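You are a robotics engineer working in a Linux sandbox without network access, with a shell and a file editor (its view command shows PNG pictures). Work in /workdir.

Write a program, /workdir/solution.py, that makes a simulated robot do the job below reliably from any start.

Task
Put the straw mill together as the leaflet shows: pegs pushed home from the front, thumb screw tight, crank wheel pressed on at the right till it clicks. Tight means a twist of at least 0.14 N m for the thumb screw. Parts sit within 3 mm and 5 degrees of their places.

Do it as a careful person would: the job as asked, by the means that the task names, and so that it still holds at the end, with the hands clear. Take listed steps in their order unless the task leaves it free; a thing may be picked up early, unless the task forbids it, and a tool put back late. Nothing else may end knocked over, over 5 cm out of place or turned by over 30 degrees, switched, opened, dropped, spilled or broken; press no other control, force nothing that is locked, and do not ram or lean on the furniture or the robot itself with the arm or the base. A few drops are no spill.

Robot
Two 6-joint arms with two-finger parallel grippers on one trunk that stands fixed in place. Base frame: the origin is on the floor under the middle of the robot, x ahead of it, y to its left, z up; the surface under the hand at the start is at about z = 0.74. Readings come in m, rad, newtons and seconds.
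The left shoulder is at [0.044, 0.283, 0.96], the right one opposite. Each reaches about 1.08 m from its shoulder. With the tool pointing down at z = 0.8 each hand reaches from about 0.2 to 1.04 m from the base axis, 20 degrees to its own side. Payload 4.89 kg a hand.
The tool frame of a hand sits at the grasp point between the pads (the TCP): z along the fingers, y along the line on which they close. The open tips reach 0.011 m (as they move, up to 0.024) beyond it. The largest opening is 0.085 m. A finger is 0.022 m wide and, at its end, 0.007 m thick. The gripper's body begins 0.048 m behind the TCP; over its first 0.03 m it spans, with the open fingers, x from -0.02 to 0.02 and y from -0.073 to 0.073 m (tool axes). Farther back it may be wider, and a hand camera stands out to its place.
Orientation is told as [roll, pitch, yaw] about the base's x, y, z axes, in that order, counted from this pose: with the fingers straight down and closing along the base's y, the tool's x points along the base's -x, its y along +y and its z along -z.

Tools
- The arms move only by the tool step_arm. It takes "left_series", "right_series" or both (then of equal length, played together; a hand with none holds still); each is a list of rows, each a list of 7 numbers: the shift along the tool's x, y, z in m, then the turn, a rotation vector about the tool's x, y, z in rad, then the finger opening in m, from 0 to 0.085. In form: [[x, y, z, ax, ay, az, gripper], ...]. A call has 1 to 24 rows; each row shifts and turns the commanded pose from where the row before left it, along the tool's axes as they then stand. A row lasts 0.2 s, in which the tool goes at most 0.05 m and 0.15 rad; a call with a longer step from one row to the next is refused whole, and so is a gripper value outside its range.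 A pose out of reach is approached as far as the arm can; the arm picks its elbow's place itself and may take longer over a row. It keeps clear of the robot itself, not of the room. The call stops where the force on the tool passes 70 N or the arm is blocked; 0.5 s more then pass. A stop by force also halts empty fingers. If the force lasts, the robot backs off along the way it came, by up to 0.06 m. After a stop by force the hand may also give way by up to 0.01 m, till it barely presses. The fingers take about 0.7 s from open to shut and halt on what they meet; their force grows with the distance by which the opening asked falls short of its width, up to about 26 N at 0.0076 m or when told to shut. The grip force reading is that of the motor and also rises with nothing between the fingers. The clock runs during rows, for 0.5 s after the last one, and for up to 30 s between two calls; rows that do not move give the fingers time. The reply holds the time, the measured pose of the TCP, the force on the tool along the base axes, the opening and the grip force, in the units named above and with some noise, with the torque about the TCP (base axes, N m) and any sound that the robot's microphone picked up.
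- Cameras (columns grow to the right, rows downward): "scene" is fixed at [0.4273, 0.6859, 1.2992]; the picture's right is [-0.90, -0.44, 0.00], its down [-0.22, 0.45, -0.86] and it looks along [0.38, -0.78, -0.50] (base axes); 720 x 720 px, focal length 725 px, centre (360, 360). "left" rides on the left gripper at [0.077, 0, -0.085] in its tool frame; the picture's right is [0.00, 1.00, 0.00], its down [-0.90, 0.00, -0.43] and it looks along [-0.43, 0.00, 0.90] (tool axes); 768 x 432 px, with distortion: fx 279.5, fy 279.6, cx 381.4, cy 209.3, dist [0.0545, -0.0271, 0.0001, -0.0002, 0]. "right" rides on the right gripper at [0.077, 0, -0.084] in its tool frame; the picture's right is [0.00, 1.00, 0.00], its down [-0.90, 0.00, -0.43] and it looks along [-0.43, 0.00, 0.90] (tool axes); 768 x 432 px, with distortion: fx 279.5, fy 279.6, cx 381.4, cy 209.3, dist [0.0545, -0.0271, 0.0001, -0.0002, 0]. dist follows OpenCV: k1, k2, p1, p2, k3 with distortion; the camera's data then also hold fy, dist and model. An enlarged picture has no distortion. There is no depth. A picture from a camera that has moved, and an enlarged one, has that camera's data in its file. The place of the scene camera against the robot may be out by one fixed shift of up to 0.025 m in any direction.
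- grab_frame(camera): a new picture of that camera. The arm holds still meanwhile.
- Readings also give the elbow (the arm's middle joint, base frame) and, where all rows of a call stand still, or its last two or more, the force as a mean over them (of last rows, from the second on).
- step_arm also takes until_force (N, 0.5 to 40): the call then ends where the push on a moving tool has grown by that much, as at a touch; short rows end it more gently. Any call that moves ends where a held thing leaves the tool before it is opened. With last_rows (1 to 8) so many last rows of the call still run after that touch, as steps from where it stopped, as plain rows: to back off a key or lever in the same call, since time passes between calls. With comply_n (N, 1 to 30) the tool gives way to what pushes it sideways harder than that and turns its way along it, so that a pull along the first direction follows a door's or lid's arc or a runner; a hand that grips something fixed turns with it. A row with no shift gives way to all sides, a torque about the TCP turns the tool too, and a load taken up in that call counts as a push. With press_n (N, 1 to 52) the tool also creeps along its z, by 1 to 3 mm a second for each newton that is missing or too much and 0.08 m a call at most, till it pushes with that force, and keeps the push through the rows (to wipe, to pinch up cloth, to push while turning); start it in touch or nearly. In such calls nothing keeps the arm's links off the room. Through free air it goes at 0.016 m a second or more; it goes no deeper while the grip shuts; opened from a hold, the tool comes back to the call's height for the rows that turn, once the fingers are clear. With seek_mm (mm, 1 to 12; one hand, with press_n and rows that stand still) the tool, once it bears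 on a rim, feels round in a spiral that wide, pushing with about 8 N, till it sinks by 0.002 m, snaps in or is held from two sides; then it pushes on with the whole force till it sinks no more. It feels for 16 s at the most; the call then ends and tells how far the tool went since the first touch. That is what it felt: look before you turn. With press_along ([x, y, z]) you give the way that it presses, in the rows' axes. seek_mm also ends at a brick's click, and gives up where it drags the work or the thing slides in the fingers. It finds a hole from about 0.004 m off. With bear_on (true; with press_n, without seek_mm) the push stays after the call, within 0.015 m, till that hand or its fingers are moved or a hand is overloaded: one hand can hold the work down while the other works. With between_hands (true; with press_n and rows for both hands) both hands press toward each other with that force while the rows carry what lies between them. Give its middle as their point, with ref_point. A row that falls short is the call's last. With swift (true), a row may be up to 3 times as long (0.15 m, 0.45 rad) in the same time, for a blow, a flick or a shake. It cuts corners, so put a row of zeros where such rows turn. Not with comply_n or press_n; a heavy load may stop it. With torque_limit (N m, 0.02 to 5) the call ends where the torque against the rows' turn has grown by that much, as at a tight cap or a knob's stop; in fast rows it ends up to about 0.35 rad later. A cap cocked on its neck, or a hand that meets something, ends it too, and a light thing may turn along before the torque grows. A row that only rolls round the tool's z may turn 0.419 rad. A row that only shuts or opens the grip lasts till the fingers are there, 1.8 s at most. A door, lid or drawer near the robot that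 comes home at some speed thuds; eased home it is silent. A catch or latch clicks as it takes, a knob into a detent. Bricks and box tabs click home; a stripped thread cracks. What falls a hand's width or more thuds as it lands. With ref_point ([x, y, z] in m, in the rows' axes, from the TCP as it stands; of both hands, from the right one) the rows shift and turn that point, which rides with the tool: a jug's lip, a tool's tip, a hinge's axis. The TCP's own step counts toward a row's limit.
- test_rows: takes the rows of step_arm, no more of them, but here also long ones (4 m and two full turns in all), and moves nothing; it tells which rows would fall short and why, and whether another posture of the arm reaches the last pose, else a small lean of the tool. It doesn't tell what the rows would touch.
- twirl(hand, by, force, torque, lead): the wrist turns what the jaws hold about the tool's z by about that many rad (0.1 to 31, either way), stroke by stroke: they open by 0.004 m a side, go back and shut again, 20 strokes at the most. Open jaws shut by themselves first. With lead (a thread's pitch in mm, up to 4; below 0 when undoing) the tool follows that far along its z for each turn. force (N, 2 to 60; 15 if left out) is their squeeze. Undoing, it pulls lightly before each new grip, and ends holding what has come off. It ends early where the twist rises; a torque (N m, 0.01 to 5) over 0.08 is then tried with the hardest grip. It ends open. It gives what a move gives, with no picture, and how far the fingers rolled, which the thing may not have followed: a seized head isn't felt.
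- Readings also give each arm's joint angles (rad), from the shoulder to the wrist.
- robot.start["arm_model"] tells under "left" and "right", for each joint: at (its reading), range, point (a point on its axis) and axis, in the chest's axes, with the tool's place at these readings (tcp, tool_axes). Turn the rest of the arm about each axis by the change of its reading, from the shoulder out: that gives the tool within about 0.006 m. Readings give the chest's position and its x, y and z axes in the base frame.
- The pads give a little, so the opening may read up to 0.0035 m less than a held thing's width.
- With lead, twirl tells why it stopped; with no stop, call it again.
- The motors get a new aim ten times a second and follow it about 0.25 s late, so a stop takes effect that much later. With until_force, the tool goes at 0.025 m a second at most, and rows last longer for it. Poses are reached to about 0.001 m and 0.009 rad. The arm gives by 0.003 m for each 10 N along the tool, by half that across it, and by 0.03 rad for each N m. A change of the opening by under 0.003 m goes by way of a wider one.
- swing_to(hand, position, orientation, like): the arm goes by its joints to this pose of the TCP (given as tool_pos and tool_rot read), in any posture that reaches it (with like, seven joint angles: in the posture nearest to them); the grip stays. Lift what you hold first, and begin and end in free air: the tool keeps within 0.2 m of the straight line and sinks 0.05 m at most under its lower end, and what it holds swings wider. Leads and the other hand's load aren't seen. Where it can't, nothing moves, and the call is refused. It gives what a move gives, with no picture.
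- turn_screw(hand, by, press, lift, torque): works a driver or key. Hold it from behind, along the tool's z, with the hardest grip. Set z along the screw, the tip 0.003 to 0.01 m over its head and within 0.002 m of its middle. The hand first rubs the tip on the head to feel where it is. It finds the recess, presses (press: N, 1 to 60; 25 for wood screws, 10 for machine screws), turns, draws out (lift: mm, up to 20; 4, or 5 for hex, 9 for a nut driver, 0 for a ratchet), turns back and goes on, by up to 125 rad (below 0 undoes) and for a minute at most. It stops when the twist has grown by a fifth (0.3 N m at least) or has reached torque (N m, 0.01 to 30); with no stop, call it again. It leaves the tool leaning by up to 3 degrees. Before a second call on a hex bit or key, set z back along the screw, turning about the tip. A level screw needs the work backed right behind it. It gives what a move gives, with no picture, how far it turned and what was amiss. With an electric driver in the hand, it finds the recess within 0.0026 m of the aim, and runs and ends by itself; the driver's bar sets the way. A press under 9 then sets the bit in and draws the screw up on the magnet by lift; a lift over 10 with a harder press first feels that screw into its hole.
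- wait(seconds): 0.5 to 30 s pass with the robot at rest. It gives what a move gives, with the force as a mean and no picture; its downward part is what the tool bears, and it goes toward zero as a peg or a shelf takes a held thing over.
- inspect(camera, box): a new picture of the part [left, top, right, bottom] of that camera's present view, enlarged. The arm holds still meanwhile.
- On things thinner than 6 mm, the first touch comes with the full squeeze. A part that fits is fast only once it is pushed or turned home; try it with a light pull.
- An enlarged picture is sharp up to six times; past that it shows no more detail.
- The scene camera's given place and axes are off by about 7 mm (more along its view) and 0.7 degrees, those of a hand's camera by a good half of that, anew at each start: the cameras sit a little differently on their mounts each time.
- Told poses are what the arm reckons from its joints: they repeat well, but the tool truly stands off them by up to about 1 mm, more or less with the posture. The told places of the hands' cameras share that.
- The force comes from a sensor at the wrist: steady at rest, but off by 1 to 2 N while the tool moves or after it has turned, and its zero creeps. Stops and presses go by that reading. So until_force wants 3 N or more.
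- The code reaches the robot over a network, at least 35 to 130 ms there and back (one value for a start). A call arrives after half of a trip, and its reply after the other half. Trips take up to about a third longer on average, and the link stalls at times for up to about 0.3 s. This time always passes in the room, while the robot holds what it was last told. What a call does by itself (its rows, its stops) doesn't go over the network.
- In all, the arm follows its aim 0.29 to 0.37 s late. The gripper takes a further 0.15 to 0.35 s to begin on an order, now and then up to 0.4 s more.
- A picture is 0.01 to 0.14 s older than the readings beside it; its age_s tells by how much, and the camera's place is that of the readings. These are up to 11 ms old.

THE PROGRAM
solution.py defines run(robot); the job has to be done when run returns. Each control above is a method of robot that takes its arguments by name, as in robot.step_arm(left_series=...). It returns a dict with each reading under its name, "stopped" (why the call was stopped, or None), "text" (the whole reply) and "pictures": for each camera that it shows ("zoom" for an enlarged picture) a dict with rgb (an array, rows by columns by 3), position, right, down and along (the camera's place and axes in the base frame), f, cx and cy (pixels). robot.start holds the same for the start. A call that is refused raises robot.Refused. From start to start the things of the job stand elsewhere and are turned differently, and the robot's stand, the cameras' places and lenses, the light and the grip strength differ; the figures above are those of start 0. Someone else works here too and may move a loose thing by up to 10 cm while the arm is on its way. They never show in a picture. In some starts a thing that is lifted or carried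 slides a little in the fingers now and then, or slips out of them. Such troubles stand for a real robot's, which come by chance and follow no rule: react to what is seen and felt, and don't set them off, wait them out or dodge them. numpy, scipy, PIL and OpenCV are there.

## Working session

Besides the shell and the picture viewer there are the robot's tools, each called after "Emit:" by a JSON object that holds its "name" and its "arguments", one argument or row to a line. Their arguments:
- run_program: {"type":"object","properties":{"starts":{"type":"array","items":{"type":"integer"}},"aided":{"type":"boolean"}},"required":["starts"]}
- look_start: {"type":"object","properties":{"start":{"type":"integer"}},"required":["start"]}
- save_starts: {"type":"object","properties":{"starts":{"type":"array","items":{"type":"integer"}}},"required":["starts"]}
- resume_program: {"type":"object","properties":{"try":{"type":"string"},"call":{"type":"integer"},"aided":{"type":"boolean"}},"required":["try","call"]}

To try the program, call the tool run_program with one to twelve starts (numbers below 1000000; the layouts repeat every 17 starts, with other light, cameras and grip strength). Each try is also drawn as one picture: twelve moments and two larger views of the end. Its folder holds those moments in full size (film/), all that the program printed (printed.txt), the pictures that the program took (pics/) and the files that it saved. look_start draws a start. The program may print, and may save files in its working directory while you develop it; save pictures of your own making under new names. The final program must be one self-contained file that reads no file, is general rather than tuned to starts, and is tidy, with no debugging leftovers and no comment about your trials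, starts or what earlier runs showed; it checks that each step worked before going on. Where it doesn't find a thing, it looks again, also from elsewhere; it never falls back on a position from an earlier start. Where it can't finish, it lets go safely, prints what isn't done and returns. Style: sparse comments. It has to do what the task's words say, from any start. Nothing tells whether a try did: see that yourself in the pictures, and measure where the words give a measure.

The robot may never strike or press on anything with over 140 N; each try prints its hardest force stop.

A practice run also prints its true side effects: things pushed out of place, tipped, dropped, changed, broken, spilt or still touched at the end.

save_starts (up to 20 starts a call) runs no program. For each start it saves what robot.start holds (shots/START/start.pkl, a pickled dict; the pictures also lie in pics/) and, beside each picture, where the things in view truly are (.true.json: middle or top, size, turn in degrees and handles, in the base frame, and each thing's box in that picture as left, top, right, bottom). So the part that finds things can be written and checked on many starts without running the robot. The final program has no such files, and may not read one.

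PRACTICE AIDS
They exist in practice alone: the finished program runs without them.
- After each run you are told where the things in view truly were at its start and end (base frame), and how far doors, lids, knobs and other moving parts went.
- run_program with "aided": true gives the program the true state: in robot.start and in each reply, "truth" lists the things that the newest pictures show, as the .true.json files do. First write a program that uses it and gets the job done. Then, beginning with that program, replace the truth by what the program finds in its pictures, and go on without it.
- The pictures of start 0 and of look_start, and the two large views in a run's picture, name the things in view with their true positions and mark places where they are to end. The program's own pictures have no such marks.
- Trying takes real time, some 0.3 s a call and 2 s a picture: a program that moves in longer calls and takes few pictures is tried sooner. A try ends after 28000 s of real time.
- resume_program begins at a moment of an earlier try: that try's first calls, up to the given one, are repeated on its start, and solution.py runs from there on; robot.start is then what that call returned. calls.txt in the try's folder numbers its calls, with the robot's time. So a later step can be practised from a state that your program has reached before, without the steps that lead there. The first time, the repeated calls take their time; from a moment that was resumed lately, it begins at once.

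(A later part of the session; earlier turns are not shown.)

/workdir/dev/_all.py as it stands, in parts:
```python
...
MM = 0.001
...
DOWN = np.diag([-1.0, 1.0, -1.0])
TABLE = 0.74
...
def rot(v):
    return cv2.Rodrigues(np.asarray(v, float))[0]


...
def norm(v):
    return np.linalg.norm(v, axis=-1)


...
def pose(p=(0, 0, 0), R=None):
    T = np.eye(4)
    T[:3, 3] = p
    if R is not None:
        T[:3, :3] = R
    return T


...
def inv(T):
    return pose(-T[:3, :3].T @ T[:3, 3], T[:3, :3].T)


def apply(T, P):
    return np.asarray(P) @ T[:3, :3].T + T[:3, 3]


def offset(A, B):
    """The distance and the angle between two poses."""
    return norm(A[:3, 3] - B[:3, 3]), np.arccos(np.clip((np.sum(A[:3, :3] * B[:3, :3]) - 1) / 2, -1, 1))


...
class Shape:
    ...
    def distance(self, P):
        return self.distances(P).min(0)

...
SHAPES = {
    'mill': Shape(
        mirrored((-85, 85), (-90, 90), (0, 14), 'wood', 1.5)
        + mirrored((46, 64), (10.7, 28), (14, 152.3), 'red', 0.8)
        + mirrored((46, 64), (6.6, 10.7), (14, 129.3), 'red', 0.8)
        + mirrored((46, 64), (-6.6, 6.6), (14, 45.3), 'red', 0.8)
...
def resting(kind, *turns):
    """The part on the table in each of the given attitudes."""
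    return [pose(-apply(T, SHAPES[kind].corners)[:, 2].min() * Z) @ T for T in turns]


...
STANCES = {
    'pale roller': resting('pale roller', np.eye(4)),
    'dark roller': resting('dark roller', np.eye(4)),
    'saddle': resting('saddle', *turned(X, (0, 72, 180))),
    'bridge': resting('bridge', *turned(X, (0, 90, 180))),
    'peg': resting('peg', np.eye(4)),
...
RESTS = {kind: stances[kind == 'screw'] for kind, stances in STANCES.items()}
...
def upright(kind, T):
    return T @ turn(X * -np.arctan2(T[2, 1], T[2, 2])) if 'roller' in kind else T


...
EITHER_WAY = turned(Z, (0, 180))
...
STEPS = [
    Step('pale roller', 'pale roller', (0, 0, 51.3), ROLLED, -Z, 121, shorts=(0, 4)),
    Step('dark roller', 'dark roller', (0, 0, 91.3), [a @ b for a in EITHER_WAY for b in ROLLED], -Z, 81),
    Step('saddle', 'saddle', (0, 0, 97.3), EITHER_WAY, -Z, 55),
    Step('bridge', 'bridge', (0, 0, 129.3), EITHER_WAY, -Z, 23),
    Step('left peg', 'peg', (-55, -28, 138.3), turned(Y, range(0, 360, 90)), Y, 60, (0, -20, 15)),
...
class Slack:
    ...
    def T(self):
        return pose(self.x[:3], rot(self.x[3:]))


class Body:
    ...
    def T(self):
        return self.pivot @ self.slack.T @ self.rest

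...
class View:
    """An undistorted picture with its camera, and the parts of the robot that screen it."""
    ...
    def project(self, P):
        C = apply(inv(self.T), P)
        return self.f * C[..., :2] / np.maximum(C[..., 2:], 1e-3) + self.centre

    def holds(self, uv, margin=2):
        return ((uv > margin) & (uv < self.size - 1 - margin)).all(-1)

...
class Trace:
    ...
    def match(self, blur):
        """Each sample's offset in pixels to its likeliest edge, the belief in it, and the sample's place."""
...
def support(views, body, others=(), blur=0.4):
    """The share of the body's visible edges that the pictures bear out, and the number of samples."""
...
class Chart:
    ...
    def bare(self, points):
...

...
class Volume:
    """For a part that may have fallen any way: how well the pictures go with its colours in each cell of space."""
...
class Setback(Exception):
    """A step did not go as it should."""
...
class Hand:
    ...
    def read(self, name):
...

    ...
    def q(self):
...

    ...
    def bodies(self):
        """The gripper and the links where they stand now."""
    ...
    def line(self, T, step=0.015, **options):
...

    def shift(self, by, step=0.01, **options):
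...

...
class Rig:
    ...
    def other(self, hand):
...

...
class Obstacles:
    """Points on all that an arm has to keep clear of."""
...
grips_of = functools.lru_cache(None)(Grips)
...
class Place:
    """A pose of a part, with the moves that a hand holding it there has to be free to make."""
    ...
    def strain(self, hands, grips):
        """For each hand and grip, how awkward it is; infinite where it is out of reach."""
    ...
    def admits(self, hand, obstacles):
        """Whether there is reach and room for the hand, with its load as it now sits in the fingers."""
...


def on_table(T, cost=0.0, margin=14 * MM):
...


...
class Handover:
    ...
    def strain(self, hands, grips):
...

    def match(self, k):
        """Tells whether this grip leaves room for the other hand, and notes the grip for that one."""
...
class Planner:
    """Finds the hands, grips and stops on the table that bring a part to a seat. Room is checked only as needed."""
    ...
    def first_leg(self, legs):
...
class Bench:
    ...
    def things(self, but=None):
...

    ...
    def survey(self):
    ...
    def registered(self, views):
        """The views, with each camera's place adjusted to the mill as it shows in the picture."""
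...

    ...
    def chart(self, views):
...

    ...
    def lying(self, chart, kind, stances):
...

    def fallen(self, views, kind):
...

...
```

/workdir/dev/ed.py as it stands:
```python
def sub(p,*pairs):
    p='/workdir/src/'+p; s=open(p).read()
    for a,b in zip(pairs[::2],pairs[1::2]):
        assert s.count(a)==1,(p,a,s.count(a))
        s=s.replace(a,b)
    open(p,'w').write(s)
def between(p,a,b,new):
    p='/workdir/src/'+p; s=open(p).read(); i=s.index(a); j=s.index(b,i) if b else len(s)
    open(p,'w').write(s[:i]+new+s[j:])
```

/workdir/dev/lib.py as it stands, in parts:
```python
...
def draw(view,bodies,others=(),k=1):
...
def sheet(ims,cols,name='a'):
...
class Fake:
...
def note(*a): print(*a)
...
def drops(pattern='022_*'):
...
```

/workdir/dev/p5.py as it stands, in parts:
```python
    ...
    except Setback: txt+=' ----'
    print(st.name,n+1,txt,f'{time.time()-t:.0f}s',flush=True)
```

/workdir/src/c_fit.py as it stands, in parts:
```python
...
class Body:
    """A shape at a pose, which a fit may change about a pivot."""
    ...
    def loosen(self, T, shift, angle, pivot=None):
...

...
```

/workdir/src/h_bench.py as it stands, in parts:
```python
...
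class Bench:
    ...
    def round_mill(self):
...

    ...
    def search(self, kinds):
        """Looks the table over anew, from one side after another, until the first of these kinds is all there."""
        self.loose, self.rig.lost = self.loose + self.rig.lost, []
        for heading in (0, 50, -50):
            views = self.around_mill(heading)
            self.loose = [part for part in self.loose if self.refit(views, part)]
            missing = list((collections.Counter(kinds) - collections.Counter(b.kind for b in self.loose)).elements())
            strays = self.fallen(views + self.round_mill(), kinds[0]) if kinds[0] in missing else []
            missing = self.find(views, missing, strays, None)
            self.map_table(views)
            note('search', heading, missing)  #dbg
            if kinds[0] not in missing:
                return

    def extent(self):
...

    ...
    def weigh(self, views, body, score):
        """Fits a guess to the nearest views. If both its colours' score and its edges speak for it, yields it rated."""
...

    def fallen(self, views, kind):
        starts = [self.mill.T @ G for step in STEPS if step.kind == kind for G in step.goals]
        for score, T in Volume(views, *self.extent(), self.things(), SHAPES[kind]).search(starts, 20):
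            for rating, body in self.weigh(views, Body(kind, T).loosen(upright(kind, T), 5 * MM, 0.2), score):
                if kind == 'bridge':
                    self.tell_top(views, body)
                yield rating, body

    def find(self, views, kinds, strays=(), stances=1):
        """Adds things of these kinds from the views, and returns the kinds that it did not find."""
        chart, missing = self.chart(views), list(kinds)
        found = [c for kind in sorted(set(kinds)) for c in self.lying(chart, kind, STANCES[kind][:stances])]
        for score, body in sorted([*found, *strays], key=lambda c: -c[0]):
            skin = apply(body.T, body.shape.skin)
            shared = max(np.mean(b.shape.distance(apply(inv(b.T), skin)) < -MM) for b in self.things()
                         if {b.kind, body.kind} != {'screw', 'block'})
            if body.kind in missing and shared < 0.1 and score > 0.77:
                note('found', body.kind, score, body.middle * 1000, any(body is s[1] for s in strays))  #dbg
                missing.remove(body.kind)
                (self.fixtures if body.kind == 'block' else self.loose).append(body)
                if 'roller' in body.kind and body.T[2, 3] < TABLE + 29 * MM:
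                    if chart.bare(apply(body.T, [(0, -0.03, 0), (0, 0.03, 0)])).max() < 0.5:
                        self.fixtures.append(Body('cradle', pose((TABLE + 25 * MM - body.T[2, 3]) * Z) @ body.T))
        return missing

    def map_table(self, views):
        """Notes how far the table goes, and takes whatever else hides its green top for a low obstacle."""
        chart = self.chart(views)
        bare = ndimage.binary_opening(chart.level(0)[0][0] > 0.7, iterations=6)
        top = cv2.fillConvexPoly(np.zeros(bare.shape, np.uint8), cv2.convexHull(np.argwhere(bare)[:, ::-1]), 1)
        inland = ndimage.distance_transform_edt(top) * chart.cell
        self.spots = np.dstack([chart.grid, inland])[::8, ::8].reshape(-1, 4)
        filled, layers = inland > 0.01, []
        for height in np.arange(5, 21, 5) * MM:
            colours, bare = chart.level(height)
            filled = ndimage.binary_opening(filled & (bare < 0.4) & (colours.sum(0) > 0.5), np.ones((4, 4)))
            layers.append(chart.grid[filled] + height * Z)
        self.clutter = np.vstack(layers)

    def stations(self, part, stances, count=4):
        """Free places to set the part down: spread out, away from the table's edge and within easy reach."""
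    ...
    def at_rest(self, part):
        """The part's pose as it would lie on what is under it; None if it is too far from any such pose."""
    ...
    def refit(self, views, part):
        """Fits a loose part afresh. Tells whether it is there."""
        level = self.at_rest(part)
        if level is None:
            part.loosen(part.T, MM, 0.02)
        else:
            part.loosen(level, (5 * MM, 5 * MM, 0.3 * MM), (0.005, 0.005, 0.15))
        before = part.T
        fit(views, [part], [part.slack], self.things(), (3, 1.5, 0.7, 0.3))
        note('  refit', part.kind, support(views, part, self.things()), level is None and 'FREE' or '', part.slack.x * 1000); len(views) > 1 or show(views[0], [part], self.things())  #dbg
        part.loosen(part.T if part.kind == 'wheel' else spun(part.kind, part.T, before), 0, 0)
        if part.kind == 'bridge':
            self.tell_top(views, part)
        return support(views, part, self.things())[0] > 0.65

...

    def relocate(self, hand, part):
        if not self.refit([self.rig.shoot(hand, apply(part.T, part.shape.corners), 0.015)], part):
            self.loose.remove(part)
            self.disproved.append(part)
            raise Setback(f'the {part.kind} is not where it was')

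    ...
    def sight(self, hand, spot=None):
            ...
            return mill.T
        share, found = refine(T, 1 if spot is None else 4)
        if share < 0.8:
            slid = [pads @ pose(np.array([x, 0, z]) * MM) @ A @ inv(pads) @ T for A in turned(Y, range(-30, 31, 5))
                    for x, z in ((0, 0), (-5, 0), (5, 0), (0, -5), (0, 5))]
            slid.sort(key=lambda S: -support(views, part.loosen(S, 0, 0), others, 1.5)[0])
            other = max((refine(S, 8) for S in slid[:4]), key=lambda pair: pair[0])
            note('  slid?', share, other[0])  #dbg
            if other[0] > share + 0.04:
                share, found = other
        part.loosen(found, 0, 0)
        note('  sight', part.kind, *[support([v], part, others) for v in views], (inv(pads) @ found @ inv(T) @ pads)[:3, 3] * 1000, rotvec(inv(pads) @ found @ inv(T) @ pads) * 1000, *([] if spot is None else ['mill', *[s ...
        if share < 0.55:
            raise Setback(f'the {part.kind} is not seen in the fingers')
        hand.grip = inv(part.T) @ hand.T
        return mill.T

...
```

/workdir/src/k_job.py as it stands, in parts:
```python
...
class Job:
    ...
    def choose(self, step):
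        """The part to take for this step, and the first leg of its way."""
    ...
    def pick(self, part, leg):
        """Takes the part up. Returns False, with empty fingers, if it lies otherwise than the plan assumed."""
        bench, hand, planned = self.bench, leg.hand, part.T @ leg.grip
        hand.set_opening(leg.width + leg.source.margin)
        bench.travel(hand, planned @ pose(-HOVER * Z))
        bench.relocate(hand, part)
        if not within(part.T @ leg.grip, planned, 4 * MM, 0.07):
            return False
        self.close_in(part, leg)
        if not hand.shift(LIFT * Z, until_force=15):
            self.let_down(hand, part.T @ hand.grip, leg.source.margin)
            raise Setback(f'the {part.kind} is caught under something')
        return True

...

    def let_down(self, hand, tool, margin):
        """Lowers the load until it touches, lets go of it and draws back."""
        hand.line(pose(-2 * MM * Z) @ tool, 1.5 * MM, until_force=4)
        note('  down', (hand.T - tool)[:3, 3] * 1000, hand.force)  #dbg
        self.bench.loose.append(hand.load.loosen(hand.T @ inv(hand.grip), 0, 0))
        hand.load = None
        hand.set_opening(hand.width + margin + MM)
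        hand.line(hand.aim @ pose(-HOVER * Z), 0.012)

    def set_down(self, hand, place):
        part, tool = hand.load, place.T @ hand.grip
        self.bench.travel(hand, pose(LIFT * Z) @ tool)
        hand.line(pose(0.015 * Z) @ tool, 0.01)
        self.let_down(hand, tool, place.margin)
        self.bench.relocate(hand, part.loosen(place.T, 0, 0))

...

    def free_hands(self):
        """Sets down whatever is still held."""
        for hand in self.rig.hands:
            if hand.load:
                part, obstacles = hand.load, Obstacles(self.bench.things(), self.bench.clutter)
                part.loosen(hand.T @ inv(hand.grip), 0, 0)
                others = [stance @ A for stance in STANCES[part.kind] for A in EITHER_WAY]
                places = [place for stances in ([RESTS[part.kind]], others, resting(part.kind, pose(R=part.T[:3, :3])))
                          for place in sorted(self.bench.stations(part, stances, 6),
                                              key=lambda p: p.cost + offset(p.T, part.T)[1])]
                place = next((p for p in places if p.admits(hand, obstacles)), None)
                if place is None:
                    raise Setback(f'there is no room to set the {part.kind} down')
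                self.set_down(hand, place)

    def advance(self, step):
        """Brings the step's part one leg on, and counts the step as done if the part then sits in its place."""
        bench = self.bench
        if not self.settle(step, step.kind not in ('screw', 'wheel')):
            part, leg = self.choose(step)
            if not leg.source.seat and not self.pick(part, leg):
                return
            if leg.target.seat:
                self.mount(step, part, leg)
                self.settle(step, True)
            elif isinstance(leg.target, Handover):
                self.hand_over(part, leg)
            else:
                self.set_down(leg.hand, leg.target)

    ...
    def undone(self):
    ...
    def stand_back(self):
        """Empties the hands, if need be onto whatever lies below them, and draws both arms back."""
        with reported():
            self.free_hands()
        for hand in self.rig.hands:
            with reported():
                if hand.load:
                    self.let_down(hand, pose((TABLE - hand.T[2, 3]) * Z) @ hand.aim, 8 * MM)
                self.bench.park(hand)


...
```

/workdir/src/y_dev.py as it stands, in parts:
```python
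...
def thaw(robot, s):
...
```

View /workdir/runs/023_start103/film.png

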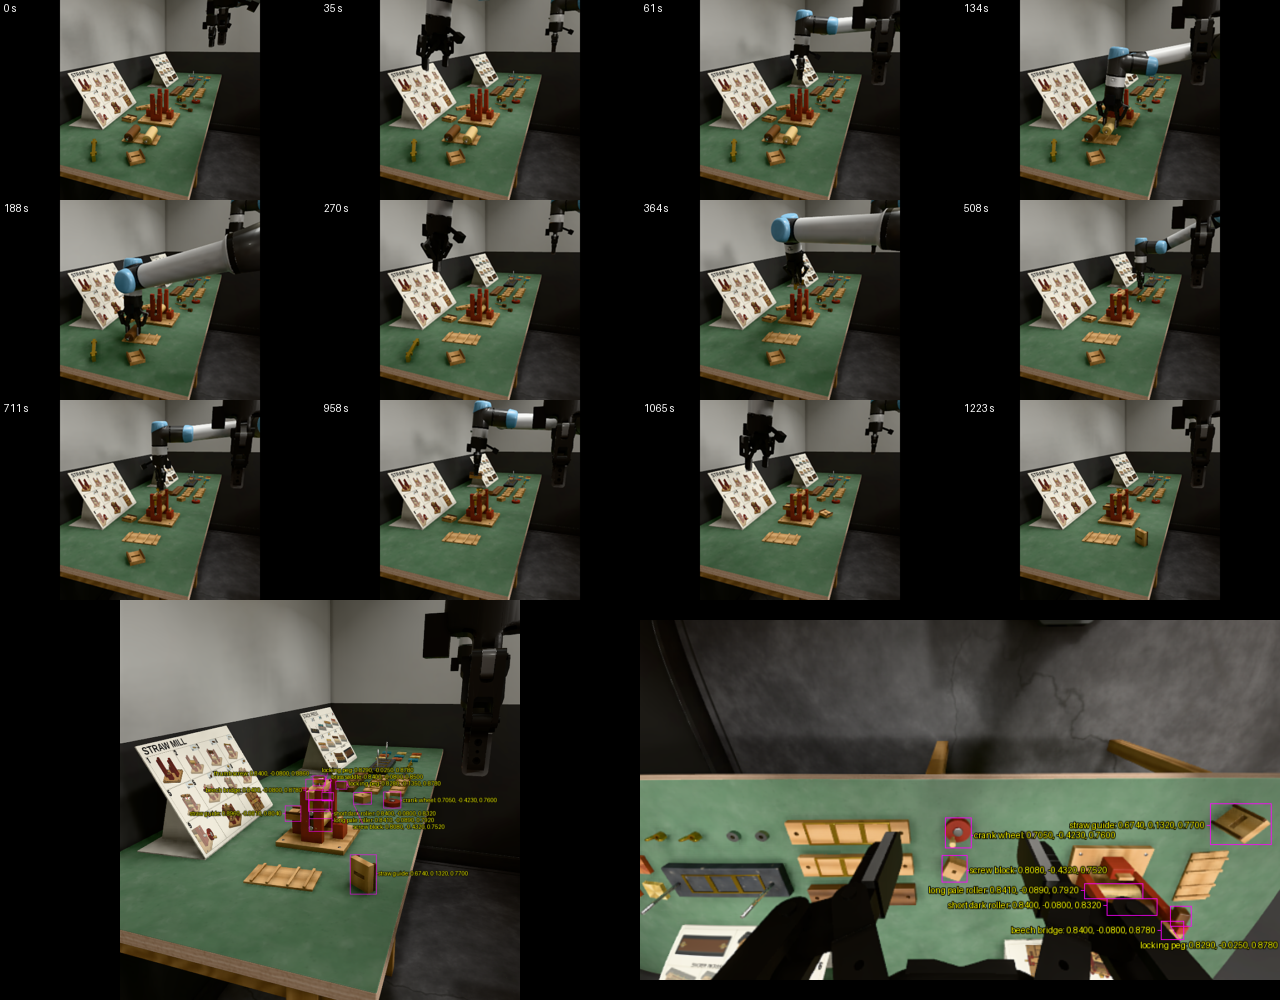

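```bash
cd /workdir/runs/023_start103 && ls o4[5-7]* pics | tail -30; cat /workdir/dev/pic.py; python - <<'E'
import cv2,glob,numpy as np
fs=sorted(glob.glob('o4[5-7]*h.jpg')); print(fs)
ims=[cv2.resize(cv2.imread(f),(768,432)) for f in fs]
while len(ims)%2: ims.append(ims[0]*0)
cv2.imwrite('/workdir/views/a.png',np.vstack([np.hstack(ims[i:i+2]) for i in range(0,len(ims),2)]))
E
```

```text
481_zoom.json
481_zoom.png
484_zoom.json
484_zoom.png
486_zoom.json
486_zoom.png
488_zoom.json
488_zoom.png
490_zoom.json
490_zoom.png
493_zoom.json
493_zoom.png
495_zoom.json
495_zoom.png
497_zoom.json
497_zoom.png
499_zoom.json
499_zoom.png
500_zoom.json
500_zoom.png
505_zoom.json
505_zoom.png
510_zoom.json
510_zoom.png
513_zoom.json
513_zoom.png
516_zoom.json
516_zoom.png
523_zoom.json
523_zoom.png
"""pic.py folder cols width call...: the program's pictures by call number"""
import sys,pickle,cv2,numpy as np,re
f,cols,w=sys.argv[1],int(sys.argv[2]),int(sys.argv[3])
pics=pickle.load(open(f'/workdir/runs/{f}/survey.pkl','rb'))[1]
calls=[int(m) for m in re.findall(r'^\[(\d+)\] inspect',open(f'/workdir/runs/{f}/replies.txt').read(),re.M)]
ims=[]
for n in map(int,sys.argv[4:]):
    i=pics[calls.index(n)][1]['rgb'][:,:,::-1]; i=cv2.resize(i,(w,int(i.shape[0]*w/i.shape[1])),interpolation=cv2.INTER_AREA); cv2.putText(i,str(n),(3,14),0,.5,(0,255,255),1); ims.append(i)
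while len(ims)%cols: ims.append(ims[-1]*0)
rows=[]
for k in range(0,len(ims),cols):
    h=max(i.shape[0] for i in ims[k:k+cols]); rows.append(np.hstack([cv2.copyMakeBorder(i,0,h-i.shape[0],0,0,0) for i in ims[k:k+cols]]))
cv2.imwrite('/workdir/views/a.png',np.vstack(rows))
['o453h.jpg', 'o458h.jpg', 'o461h.jpg', 'o464h.jpg', 'o471h.jpg']
```

View /workdir/views/a.png

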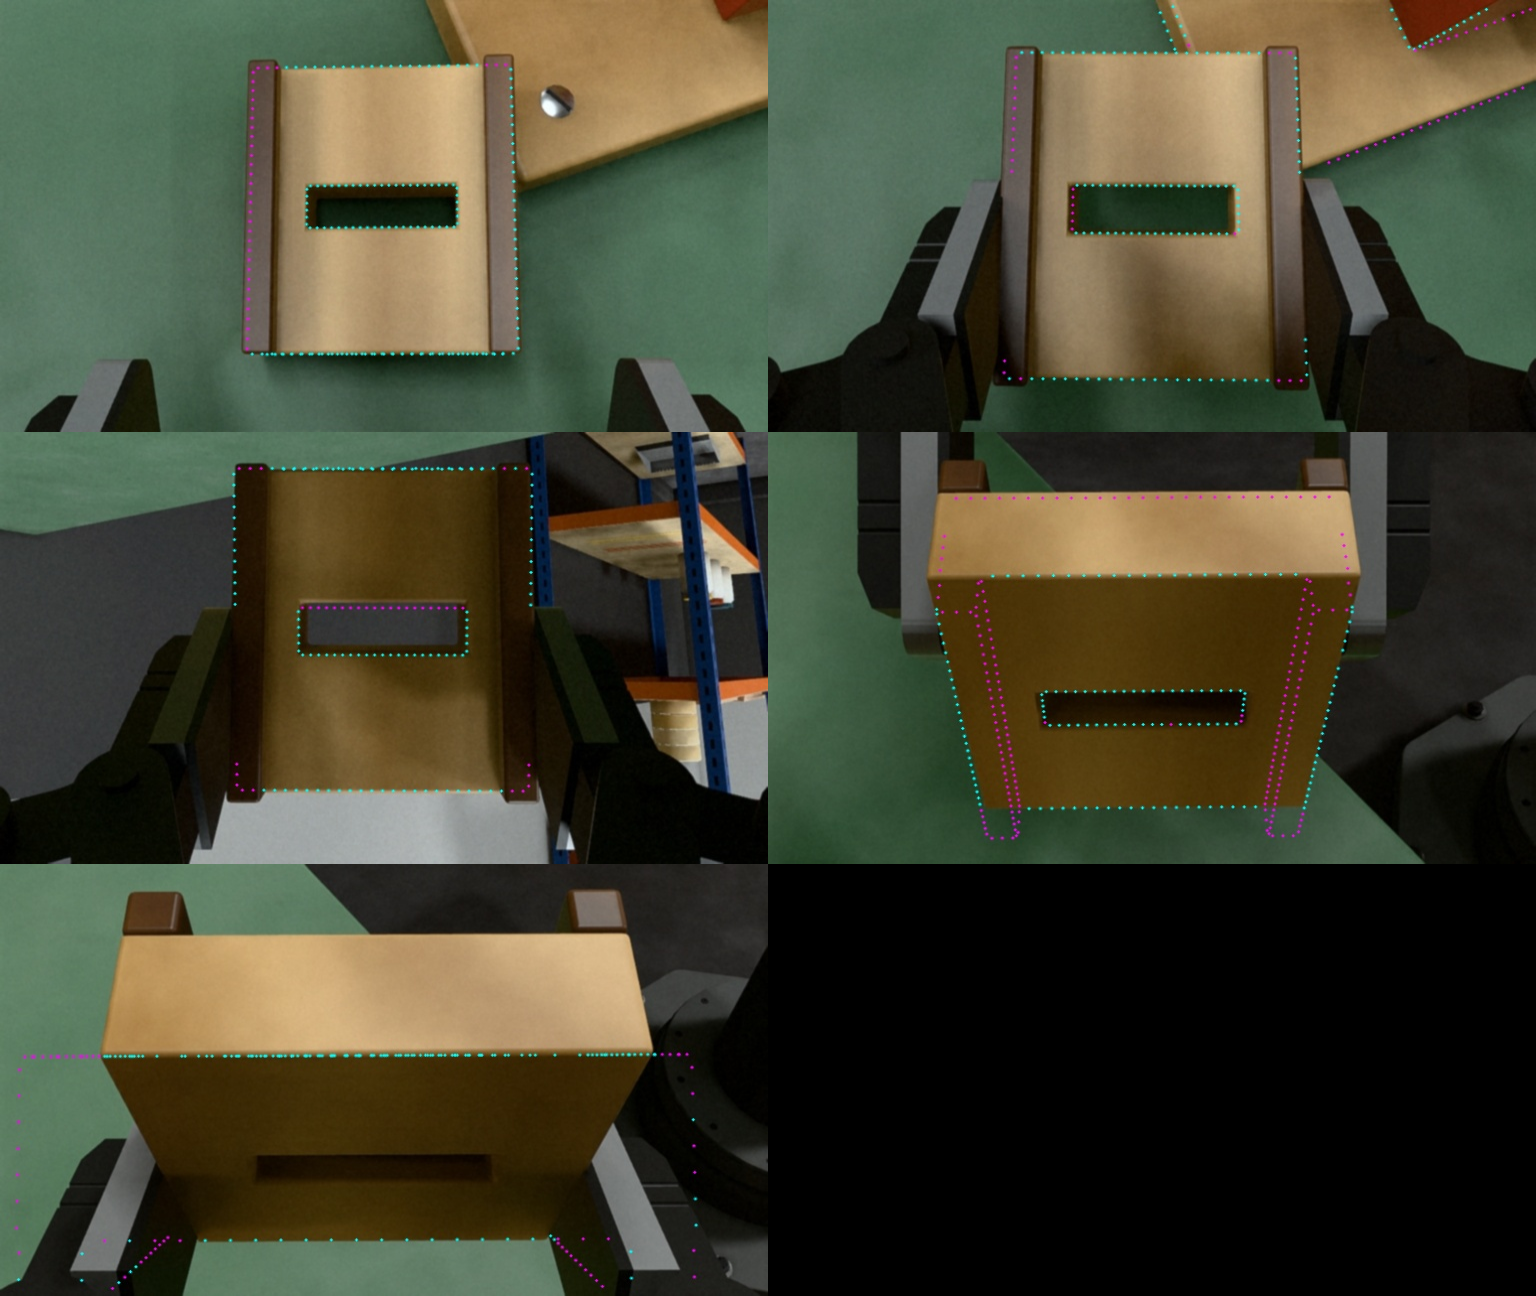

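```bash
cd /workdir && grep -h -A1 "slid?" runs/02[03]_*/log.txt | grep -v "^--" | paste - - | cut -c1-200 | awk '{print}' | sort -k3,3n | head -50; for r in 101 106; do grep -B6 -A6 "did not close" runs/023_start$r/log.txt | cut -c1-160; grep -B2 "search" runs/023_start$r/log.txt; done
```

```text
[471]   slid? 0.31 0.73	[471]   sight guide (0.73 200) [10.8 -0.9 -9. ] [ -0.9 330.3  -3.1]
[359]   slid? 0.66 0.66	[359]   sight wheel (0.71 53) (0.64 159) [-0.2 -0.1  0.2] [-0.9  4.5  1.8] mill (0.96 17) (0.97 229) [ 0.4 -0.4 -0.3]
[461]   slid? 0.66 0.82	[461]   sight guide (0.82 161) [2.8 0.1 0.6] [  2.4 227.9  -1.7]
[136]   slid? 0.69 0.97	[136]   sight bridge (0.99 170) (0.95 228) [-0.8  0.1  0.2] [ -6.3 145.7   2.7] mill (0.99 280) (0.98 419) [-0.2 -0.   0.3]
[312]   slid? 0.73 0.73	[312]   sight wheel (0.73 119) (0.00 0) [-1.1 -0.2  1.2] [ 0.1 -7.6 -0.5] mill (0.93 369) (0.94 11) [-0.4  0.4  1.3]
[315]   slid? 0.73 0.74	[315]   sight wheel (0.73 119) (0.00 0) [-0.1  0.  -0.3] [ 0.2  0.8 -0.7] mill (0.93 301) (0.00 0) [-0.1  0.4  1.7]
[356]   slid? 0.74 0.74	[356]   sight wheel (0.90 131) (0.60 162) [-0.3 -0.2  0.2] [-0.7  1.4  1.2] mill (0.98 67) (0.97 291) [ 0.4 -0.3  0.5]
[53]   slid? 0.75 0.75	[53]   sight pale roller (0.75 270) [-0.3  0.3  0.3] [-0.5 -1.8 -4. ]
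[294]   slid? 0.78 0.79	[294]   sight guide (0.78 328) [-0.7  1.2  0.1] [-1.7 -1.8  3.6]
[54]   slid? 0.78 0.79	[54]   sight pale roller (0.78 245) [-0.3 -1.3 -0.1] [ 0.1 -2.9  1.6]
[453]   slid? 0.79 0.79	[453]   sight peg (0.73 62) (0.98 22) [ 0.4 -0.3  0.5] [ 0.4 -0.9  0.2] mill (1.00 211) (0.96 155) [0.1 0.2 0.3]
[150]   entered 4.54 [-0.2  0.   0.6]
[151]   in [-0.6  0.2  0.7] [-0.7  0.1  0.6] True 
[155]   examine peg 0.98 216 [-54.5 -28.1 137.4] [0.9 0.  0. ]
[155] plan right peg right 0.48 seat 0.00 [ -0.  -17.   17.7] 18.00 0.00
[159]   refit peg (0.99 176)  [ 0.2  0.3 -0.2  1.1  2.1 -0.4]
[162]   closed 6.70 0.00 [0.1 0.  0.4] [ 0.6 -0.7 -0.3]
[164] SETBACK the fingers did not close on the peg as they should
[181]   refit guide (0.99 1414)  [-0.6 -0.4 -0.6  0.1 -0.9  2.2]
[181]   refit guide (0.99 1057)  [-0.4 -0.7  0.8 -4.3 -3.5  2.5]
[181]   refit wheel (0.97 652)  [ 0.7  0.  -0.7 -3.9 -2.8  4.4]
[181]   refit peg (0.00 837)  [ 0.   0.   0.   0.  -0.   0.8]
[181]   refit screw (0.96 505)  [ -0.9   0.6   0.5  -0.8  -1.  105.6]
[200] found peg 1.39 [ 689.2 -154.7  749.2] False
[181]   refit screw (0.96 505)  [ -0.9   0.6   0.5  -0.8  -1.  105.6]
[200] found peg 1.39 [ 689.2 -154.7  749.2] False
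[200] search 0 []
[131]   entered 3.88 [ 0.1  0.4 -1.3]
[132]   in [-0.3  0.1 -0.2] [-0.2 -0.2  0.9] True 
[136]   examine bridge 0.98 469 [ -0.3   0.2 129.3] [-0.2  0.1 -0.1]
[136] plan left peg right 0.61 seat 0.00 [ -0.  -17.   17.7] 18.00 0.00
[139]   refit peg (1.00 173)  [ 0.9  0.3 -0.2  0.3 -3.  -5. ]
[142]   closed 4.90 0.10 [ 0.1  0.4 -0.2] [-0.   0.2  0.1]
[144] SETBACK the fingers did not close on the peg as they should
[161]   refit peg (0.99 688)  [ 0.1  0.3  0.3  4.1 -4.3  1.1]
[161]   refit wheel (0.98 452)  [ 0.   0.4  0.5 -2.4 -2.6  5.7]
[161]   refit guide (0.95 1023)  [-0.2 -0.1  0.4  7.1  5.3 -0.1]
[161]   refit peg (0.02 546)  [-0.8 -1.6  0.   0.  -0.  -7.3]
[161]   refit guide (0.95 1046)  [-0.2 -0.1 -0.3 -0.6  7.3  1.3]
[161]   refit screw (0.95 506)  [ -0.1   0.3   0.3   0.7  -1.6 -20.7]
[161]   refit screw (0.95 506)  [ -0.1   0.3   0.3   0.7  -1.6 -20.7]
[180] found peg 1.41 [ 717.4 -281.2  749.2] False
[180] search 0 []
--
[399]   refit guide (0.03 620) FREE [-0.4  0.3 -0.1  0.1 -4.1  6.9]
[418] found guide 1.36 [775.9 234.7 749.7] False
[418] search 0 []
```

```bash
cd /workdir/dev && cat >> lib.py <<'E'
import re
def recorded(folder,ck):
    """the job at a checkpoint, and a function that gives the views of the calls a..b"""
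    S=pickle.load(open(f'/workdir/runs/{folder}/ck{ck:03d}.pkl','rb')); job=thaw(Fake(None),S); rig=job.rig
    pics=pickle.load(open(f'/workdir/runs/{folder}/survey.pkl','rb'))[1]
    calls=[int(m) for m in re.findall(r'^\[(\d+)\] inspect',open(f'/workdir/runs/{folder}/replies.txt').read(),re.M)]
    def views(a,b):
        out=[]
        for n,(cam,p,st) in zip(calls,pics):
            if a<=n<=b:
                rig.state=st; out.append(View(p,rig.mounts[cam],[x for h in rig.hands for x in h.bodies()]))
        return out
    return job,views
E
cat > d3.py <<'E'
from lib import *
job,views=recorded('023_start103',413); b=job.bench
wide,close=views(414,430),b.registered(views(431,449))
def rep(tag,F):
    for r,x in sorted(F,key=lambda f:-f[0])[:8]:
        s,n=support(wide+close,x,b.things(),0.25)
        print(tag,f'{r:.2f}',x.middle*1000,f'tilt {np.degrees(np.arccos(x.T[2,2])):.0f}',f'{s:.2f} {n} {(s-.6)*n:.0f}')
rep('lying',list(b.lying(b.chart(wide),'guide',STANCES['guide'])))
rep('fallen',list(b.fallen(wide+close,'guide')))
E
OMP_NUM_THREADS=1 python d3.py
```

```text
lying 1.32 [ 717.52 -161.86  752.45] tilt 172 0.80 2357 460
lying 1.05 [ 799.86 -558.81  747.45] tilt 176 0.66 926 51
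lying 1.04 [ 891.4  -557.73  750.75] tilt 178 0.59 1377 -20
fallen 1.20 [ 716.13 -162.18  758.49] tilt 13 0.98 3444 1293
fallen 1.20 [ 716.11 -162.2   758.44] tilt 13 0.98 3444 1294
fallen 1.20 [ 716.11 -162.2   758.42] tilt 13 0.98 3444 1293
fallen 1.20 [ 716.1  -162.2   758.41] tilt 13 0.98 3444 1294
fallen 1.20 [ 716.11 -162.2   758.43] tilt 13 0.98 3444 1293
fallen 0.91 [ 799.15 -558.23  750.18] tilt 174 0.63 951 33
fallen 0.90 [ 799.98 -559.32  747.51] tilt 174 0.67 924 61
```

```bash
cd /workdir && python - <<'E'
import re,glob,collections
D=collections.defaultdict(list)
for f in glob.glob('runs/02[03]_*/log.txt')+glob.glob('runs/018_*/log.txt'):
    L=open(f).read().split('\n')
    for a,b in zip(L,L[1:]):
        m=re.match(r'\[\d+\]   refit (.*?) \((\S+) (\d+)\)',a)
        if m: D[m[1],'close' if 'closed' in b or 'plan' in b else 'wide'].append(float(m[2]))
for k,v in sorted(D.items()): print(k,len(v),sorted(v)[:12])
E
```

```text
('bridge', 'close') 16 [0.94, 0.96, 0.96, 0.96, 0.98, 1.0, 1.0, 1.0, 1.0, 1.0, 1.0, 1.0]
('bridge', 'wide') 20 [0.94, 0.94, 0.95, 0.95, 0.95, 0.95, 0.95, 0.95, 0.95, 0.95, 0.95, 0.99]
('dark roller', 'close') 21 [0.83, 0.88, 0.88, 0.89, 0.91, 0.92, 0.93, 0.93, 0.94, 0.94, 0.94, 0.94]
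('dark roller', 'wide') 6 [0.9, 0.9, 0.94, 0.95, 0.96, 0.96]
('guide', 'close') 89 [0.84, 0.85, 0.85, 0.86, 0.86, 0.86, 0.86, 0.86, 0.87, 0.87, 0.87, 0.87]
('guide', 'wide') 101 [0.03, 0.17, 0.27, 0.31, 0.58, 0.6, 0.61, 0.67, 0.68, 0.68, 0.68, 0.68]
('pale roller', 'close') 22 [0.78, 0.83, 0.83, 0.84, 0.84, 0.84, 0.85, 0.87, 0.88, 0.89, 0.89, 0.89]
('peg', 'close') 52 [0.93, 0.96, 0.97, 0.98, 0.98, 0.98, 0.98, 0.99, 0.99, 0.99, 0.99, 0.99]
('peg', 'wide') 50 [0.0, 0.02, 0.3, 0.33, 0.5, 0.52, 0.52, 0.52, 0.56, 0.56, 0.57, 0.57]
('saddle', 'close') 25 [0.96, 0.97, 0.98, 0.98, 0.99, 0.99, 0.99, 0.99, 0.99, 0.99, 0.99, 0.99]
('saddle', 'wide') 9 [0.0, 0.22, 0.68, 0.69, 0.69, 0.7, 0.7, 0.7, 0.72]
('screw', 'close') 33 [0.78, 0.81, 0.81, 0.83, 0.83, 0.84, 0.87, 0.88, 0.88, 0.89, 0.89, 0.89]
('screw', 'wide') 14 [0.91, 0.92, 0.93, 0.93, 0.93, 0.93, 0.94, 0.94, 0.94, 0.94, 0.95, 0.95]
('wheel', 'close') 19 [0.77, 0.78, 0.8, 0.94, 0.95, 0.95, 0.96, 0.96, 0.97, 0.97, 0.97, 0.97]
('wheel', 'wide') 52 [0.95, 0.95, 0.95, 0.95, 0.95, 0.96, 0.96, 0.96, 0.96, 0.96, 0.96, 0.96]
```

```bash
cd /workdir && grep -E "refit (guide|peg|saddle) \(0\.[3-7]" runs/02[03]_*/log.txt runs/018_*/log.txt | cut -c1-130 | awk -F: '{c[$1]++; if (c[$1]<=3) print}'
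```

```text
runs/020_start21/log.txt:[137]   refit saddle (0.72 1555) [ -0.5  -0.2  -1.2  12.1  -5.2 -16.1]
runs/020_start21/log.txt:[155]   refit saddle (0.69 1547) [ 0.   0.3 -1.2  6.  -4.6 -8.9]
runs/020_start21/log.txt:[173]   refit saddle (0.70 1545) [-0.2 -0.4 -0.7 14.7 -0.5  8. ]
runs/023_start100/log.txt:[278]   refit guide (0.31 289) FREE [  2.9  -0.4   2.   -9.9 -25.6  -8.9]
runs/018_start1/log.txt:[364]   refit guide (0.69 1048) [ -2.4   0.   -0.4   4.4 -11.5  -4.4]
runs/018_start10/log.txt:[590]   refit peg (0.56 508) [  0.   -0.4  -0.4   0.1   0.1 -17.1]
runs/018_start10/log.txt:[626]   refit peg (0.58 505) [ 0.8 -0.8 -0.2  1.  -0.  -8.2]
runs/018_start10/log.txt:[662]   refit peg (0.56 502) [ 0.1 -1.2 -0.2  1.4 -0.3 -9.8]
runs/018_start12/log.txt:[452]   refit peg (0.61 485) [-1.1  0.7 -0.   3.  -0.8  3.1]
runs/018_start12/log.txt:[542]   refit peg (0.59 493) [-0.8  0.5 -0.   3.1 -0.8  5.7]
runs/018_start12/log.txt:[578]   refit peg (0.61 490) [-0.1  1.   0.2  3.7 -0.5 -8.9]
runs/018_start13/log.txt:[427]   refit guide (0.71 1017) [ -4.3  -0.7   1.4  -1.1 -10.8  -6.4]
runs/018_start13/log.txt:[431]   refit guide (0.61 348) [-0.7  1.5  0.6  5.1  0.  -1. ]
runs/018_start13/log.txt:[500]   refit guide (0.70 1006) [ -3.2  -1.    1.7  -1.5 -11.    5.5]
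runs/018_start7/log.txt:[289]   refit guide (0.68 1019) [-3.6  0.3 -0.5 -1.  -9.7 -1.3]
runs/018_start7/log.txt:[422]   refit guide (0.68 1016) [-2.7  0.4  0.  -1.1 -7.3 -0. ]
runs/018_start7/log.txt:[529]   refit guide (0.68 1015) [ -3.7   0.4  -0.4  -1.7  -6.3 -12.2]
runs/018_start8/log.txt:[559]   refit peg (0.60 533) [-0.2  1.   0.1  3.8 -0.2 -2.2]
runs/018_start8/log.txt:[649]   refit peg (0.52 451) [ 1.9  1.6  0.1  1.7 -1.4 28.1]
runs/018_start8/log.txt:[811]   refit peg (0.50 451) [ 3.3  1.7  0.1  2.  -1.3 25.8]
```

```bash
cd /workdir/dev && python - <<'E'
from ed import *
sub('h_bench.py',"""            strays = self.fallen(views + self.round_mill(), kinds[0]) if kinds[0] in missing else []
            missing = self.find(views, missing, strays, None)
""","""            missing = missing and self.find(views, missing, self.round_mill())
""")
between('h_bench.py','    def fallen(self','    def map_table(','''    def fallen(self, views, kind):
        starts = [self.mill.T @ G for step in STEPS if step.kind == kind for G in step.goals]
        for score, T in Volume(views, *self.extent(), self.things(), SHAPES[kind]).search(starts, 20):
            yield from self.weigh(views, Body(kind, T).loosen(upright(kind, T), 5 * MM, 0.2), 1.6 * score)

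    def find(self, views, kinds, close=()):
        """Adds things of these kinds and returns those not found. Given close views of the mill, they may lie any way."""
        chart, missing, found, views = self.chart(views), list(kinds), [], [*views, *close]
        for kind in sorted(set(kinds)):
            found += self.lying(chart, kind, STANCES[kind][:None if close else 1])
            found += self.fallen(views, kind) if close else []
        for rating, best in sorted(found, key=lambda c: -c[0]):
            if best.kind not in missing or self.clashes(best):
                continue
            rivals = [b for _, b in found if b.kind == best.kind and norm(b.middle - best.middle) < 0.02]
            body = max(rivals, key=lambda b: merit(views, b, self.things()))
            note('found', body.kind, rating, body.middle * 1000, body is best, np.degrees(np.arccos(body.T[2, 2] * .99999)))  #dbg
            missing.remove(body.kind)
            (self.fixtures if body.kind == 'block' else self.loose).append(body)
            if 'roller' in body.kind and body.T[2, 3] < TABLE + 29 * MM:
                if chart.bare(apply(body.T, [(0, -0.03, 0), (0, 0.03, 0)])).max() < 0.5:
                    self.fixtures.append(Body('cradle', pose((TABLE + 25 * MM - body.T[2, 3]) * Z) @ body.T))
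        return missing

    def clashes(self, body):
        skin = apply(body.T, body.shape.skin)
        return any(np.mean(b.shape.distance(apply(inv(b.T), skin)) < -MM) > 0.1 for b in self.things()
                   if {b.kind, body.kind} != {'screw', 'block'})

''')
between('h_bench.py',"        if part.kind == 'bridge':\n            self.tell_top","    def relocate(",'''        if part.kind in ('bridge', 'guide'):
            self.tell_top(views, part)
        return support(views, part, self.things())[0] > 0.65

    def tell_top(self, views, part):
        """Only the bridge's nut and the guide's rails show which way up they lie."""
        slab = part.shape.solids[0]
        flipped = Body(part.kind, part.T @ pose(slab.lo + slab.hi, rot(X * np.pi)))
        note('  top', merit(views, part, self.things()), merit(views, flipped, self.things(part)))  #dbg
        if merit(views, flipped, self.things(part)) > merit(views, part, self.things()) + 4:
            part.loosen(flipped.T, 0, 0)

''')
open('../src/c_fit.py','a').write('''

def merit(views, body, others):
    """Tells rival poses apart: it grows with each edge that is borne out and falls with each that is not."""
    share, samples = support(views, body, others, 0.25)
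    return (share - 0.6) * samples
''')
sub('h_bench.py',"if other[0] > share + 0.04:","if other[0] > max(share + 0.04, 0.75):")
between('k_job.py','    def free_hands(self):','    def advance(','''    def free_hands(self):
        """Sets down whatever is still held, the right way up if that can be done."""
        for hand in self.rig.hands:
            if hand.load:
                part, obstacles = hand.load, Obstacles(self.bench.things(), self.bench.clutter)
                part.loosen(hand.T @ inv(hand.grip), 0, 0)
                others = [stance @ A for stance in STANCES[part.kind] for A in EITHER_WAY]
                hanging = resting(part.kind, pose(R=DOWN) @ inv(hand.grip))
                places = [place for stances in ([RESTS[part.kind]], others, hanging)
                          for place in sorted(self.bench.stations(part, stances, 6),
                                              key=lambda p: p.cost + offset(p.T, part.T)[1])]
                places += [on_table(pose(0.03 * Z) @ place.T) for place in places[::-1]]
                place = next((p for p in places if p.admits(hand, obstacles)), None)
                if place is None:
                    raise Setback(f'there is no room to set the {part.kind} down')
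                self.set_down(hand, place)

''')
sub('k_job.py',"""    def let_down(self, hand, tool, margin):
        \"\"\"Lowers the load until it touches, lets go of it and draws back.\"\"\"
        hand.line(pose(-2 * MM * Z) @ tool, 1.5 * MM, until_force=4)
        note('  down', (hand.T - tool)[:3, 3] * 1000, hand.force)  #dbg
""","""    def let_down(self, hand, margin):
        \"\"\"Lowers the load until it touches, lets go of it and draws back.\"\"\"
        height = apply(hand.aim @ inv(hand.grip), hand.load.shape.corners)[:, 2].min() - TABLE
        hand.shift(-(height + 2 * MM) * Z, 1.5 * MM, until_force=4)
        note('  down', (apply(hand.T @ inv(hand.grip), hand.load.shape.corners)[:, 2].min() - TABLE) * 1000, hand.force, self.rig.state['stopped'])  #dbg
""","self.let_down(hand, tool, place.margin)","self.let_down(hand, place.margin)",
"self.let_down(hand, part.T @ hand.grip, leg.source.margin)","self.let_down(hand, leg.source.margin)",
"self.let_down(hand, pose((TABLE - hand.T[2, 3]) * Z) @ hand.aim, 8 * MM)","self.let_down(hand, 8 * MM)")
E
cat > d3.py <<'E'
from lib import *
job,views=recorded('023_start103',413); b=job.bench
wide,close=views(414,430),b.registered(views(431,449))
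print(b.find(wide,['guide'],close))
g=b.loose[-1]; print(b.refit(views(453,453),g))
job,views=recorded('023_start103',471); b=job.bench
job.set_down=lambda hand,place: print(place.T)
job.free_hands()
E
OMP_NUM_THREADS=1 python d3.py
cat > d2.py <<'E'
from lib import *
import lib
lib.note=lambda *a:None
for name,kind,held,job,wide,close,scene,tr in drops(sys.argv[1]):
    if len(sys.argv)>2 and name not in sys.argv[2]: continue
    b=job.bench; t=time.time(); miss=b.find(wide,[kind],b.registered(close)); x=b.loose[-1]
    txt=''
    if not miss:
        b.map_table(wide)
        b.loose=[p for p in b.loose if p is x or p.kind!=kind]
        try:
            part,leg=job.choose([s for s in job.undone() if s.kind==kind][0]); txt=f"{leg.hand.side} {leg.cost:.1f} {'seat' if leg.target.seat else 'hand' if isinstance(leg.target,Handover) else 'table'}"
        except Setback as e: txt='NO PLAN'
    print(name,kind,[q['tilt'] for q in tr],f'{time.time()-t:.0f}s',miss or f"err {min([norm(x.middle-q['centre']) for q in tr],default=9)*1000:.0f} @{np.degrees(np.arccos(x.T[2,2]*.99999)):.0f}",apply(inv(b.mill.T),x.middle).round(3)*1000,'rest' if b.at_rest(x) is not None else 'free',txt,flush=True)
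E
export OMP_NUM_THREADS=1; (python d2.py '022_start3*' > d2a.txt 2>&1 &  python d2.py '022_start4*' > d2b.txt 2>&1; wait); cat d2a.txt d2b.txt
```

```text
found guide 1.3414309 [ 716.1  -162.2   758.41] False 12.897488637965091
[]
  refit guide (0.9988819328599288, 322) FREE [ 0.38  1.23  0.69  0.84 -8.54 -2.07]
  top 122.4070085447231 39.470352428791394
True
[[ 0.87  0.25  0.43  0.67]
 [-0.5   0.42  0.76  0.05]
 [ 0.   -0.87  0.49  0.77]
 [ 0.    0.    0.    1.  ]]
34a saddle [164] 28s err 1 @163 [-229.  134.   21.] free left 8.0 hand
35a dark roller [90] 31s err 2 @0 [-114.   58.   20.] rest left 0.4 seat
35b saddle [0] 22s err 1 @2 [-1. -0. 70.] free right 1.3 seat
35c bridge [40] 22s err 1 @40 [  0.   3. 157.] free right 1.0 seat
37a peg [90] 24s err 1 @90 [  59. -116.   42.] free left 6.3 table
37b peg [90, 90] 26s err 1 @90 [ 120. -115.   10.] rest right 3.5 seat
37c screw [180] 29s err 1 @180 [  60. -209.   23.] rest right 4.7 hand
38a saddle [180] 24s err 1 @180 [ -16. -124.   13.] rest right 7.3 hand
39a saddle [72] 22s err 2 @72 [-155. -130.    9.] rest right 4.5 hand
39b bridge [40] 23s err 2 @40 [  3.  -3. 158.] free NO PLAN
39c peg [13] 23s err 3 @91 [-49. -89.  19.] free right 0.7 seat
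40a guide [0] 33s err 1 @0 [-65. 176.  11.] rest NO PLAN
40b guide [180, 0] 29s err 1 @0 [-65. 176.  11.] rest NO PLAN
41a dark roller [90] 22s err 1 @2 [ 0. -0. 91.] free right 0.2 seat
41b saddle [72] 22s err 1 @72 [-121. -199.   10.] rest right 4.5 hand
41c bridge [0] 23s err 1 @179 [  4.  -6. 161.] free left 5.6 hand
42a guide [0] 24s err 1427 @178 [ 474. -135.   20.] free right 4.7 hand
42b wheel [16] 34s err 1 @16 [ 111. -100.   27.] free right 4.6 seat
44a dark roller [90] 23s err 1 @15 [-0.  0. 92.] free right 0.2 seat
44b saddle [72] 21s err 1 @72 [ -94. -161.   10.] rest right 4.5 hand
44c bridge [180] 23s err 1 @0 [136. 106.  10.] rest right 1.1 seat
46a saddle [180] 24s err 972 @64 [525. -48.  36.] free right 3.9 seat
46b bridge [180] 24s err 1 @180 [146. 158.   9.] rest right 6.4 hand
46c peg [90] 22s err 1 @91 [-58. -89.  16.] free left 0.8 seat
```

```bash
cd /workdir/dev && python - <<'E'
from ed import *
sub('h_bench.py',"1.6 * score)","2 * score - 0.3)")
E
cat > d4.py <<'E'
from lib import *
for name,kind,held,job,wide,close,scene,tr in drops(sys.argv[1]):
    if name not in sys.argv[2]: continue
    b=job.bench; miss=b.find(wide,[kind],b.registered(close)); x=b.loose[-1]; b.map_table(wide)
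    print(b.mill.T[:3,3],x.T)
    sheet([draw(v,[x],b.things()) for v in [close[-1]]+[v for v in wide if v.holds(v.project(x.middle),40)][:1]],2)
    P=on_table(x.T); g=grips_of(kind); s=P.strain(job.rig.hands,g); print(np.isfinite(s).sum(1),len(g.T))
    for nm,things,cl in (('none',[],b.clutter[:1]),('mill',[b.mill,*b.mounted.values()],b.clutter[:1]),('leaf',[f for f in b.fixtures if f.kind=='leaflet'],b.clutter[:1]),('clutter',[],b.clutter)):
        ob=Obstacles(things,cl); P=on_table(x.T,0,7*MM)
        pl=Planner(job.rig.hands,x,[P],[Place(x.T,P.moves,7*MM,0,0)],ob); leg=pl.first_leg(1); print(nm,leg and (leg.cost,leg.hand.side,leg.skew))
E
python d4.py 022_start40 40a
```

```text
found guide 1.4174606559944491 [1065.62  -65.33  749.33] False 0.5816025663022554
[ 0.89 -0.13  0.74] [[ 0.28  0.96 -0.01  1.07]
 [-0.96  0.28 -0.01 -0.07]
 [-0.01  0.01  1.    0.74]
 [ 0.    0.    0.    1.  ]]
[10  0] 8876
none (np.float32(3.6743913), 'right', np.float64(0.0))
mill None
leaf (np.float32(3.6743913), 'right', np.float64(0.0))
clutter (np.float32(3.6743913), 'right', np.float64(0.0))
```

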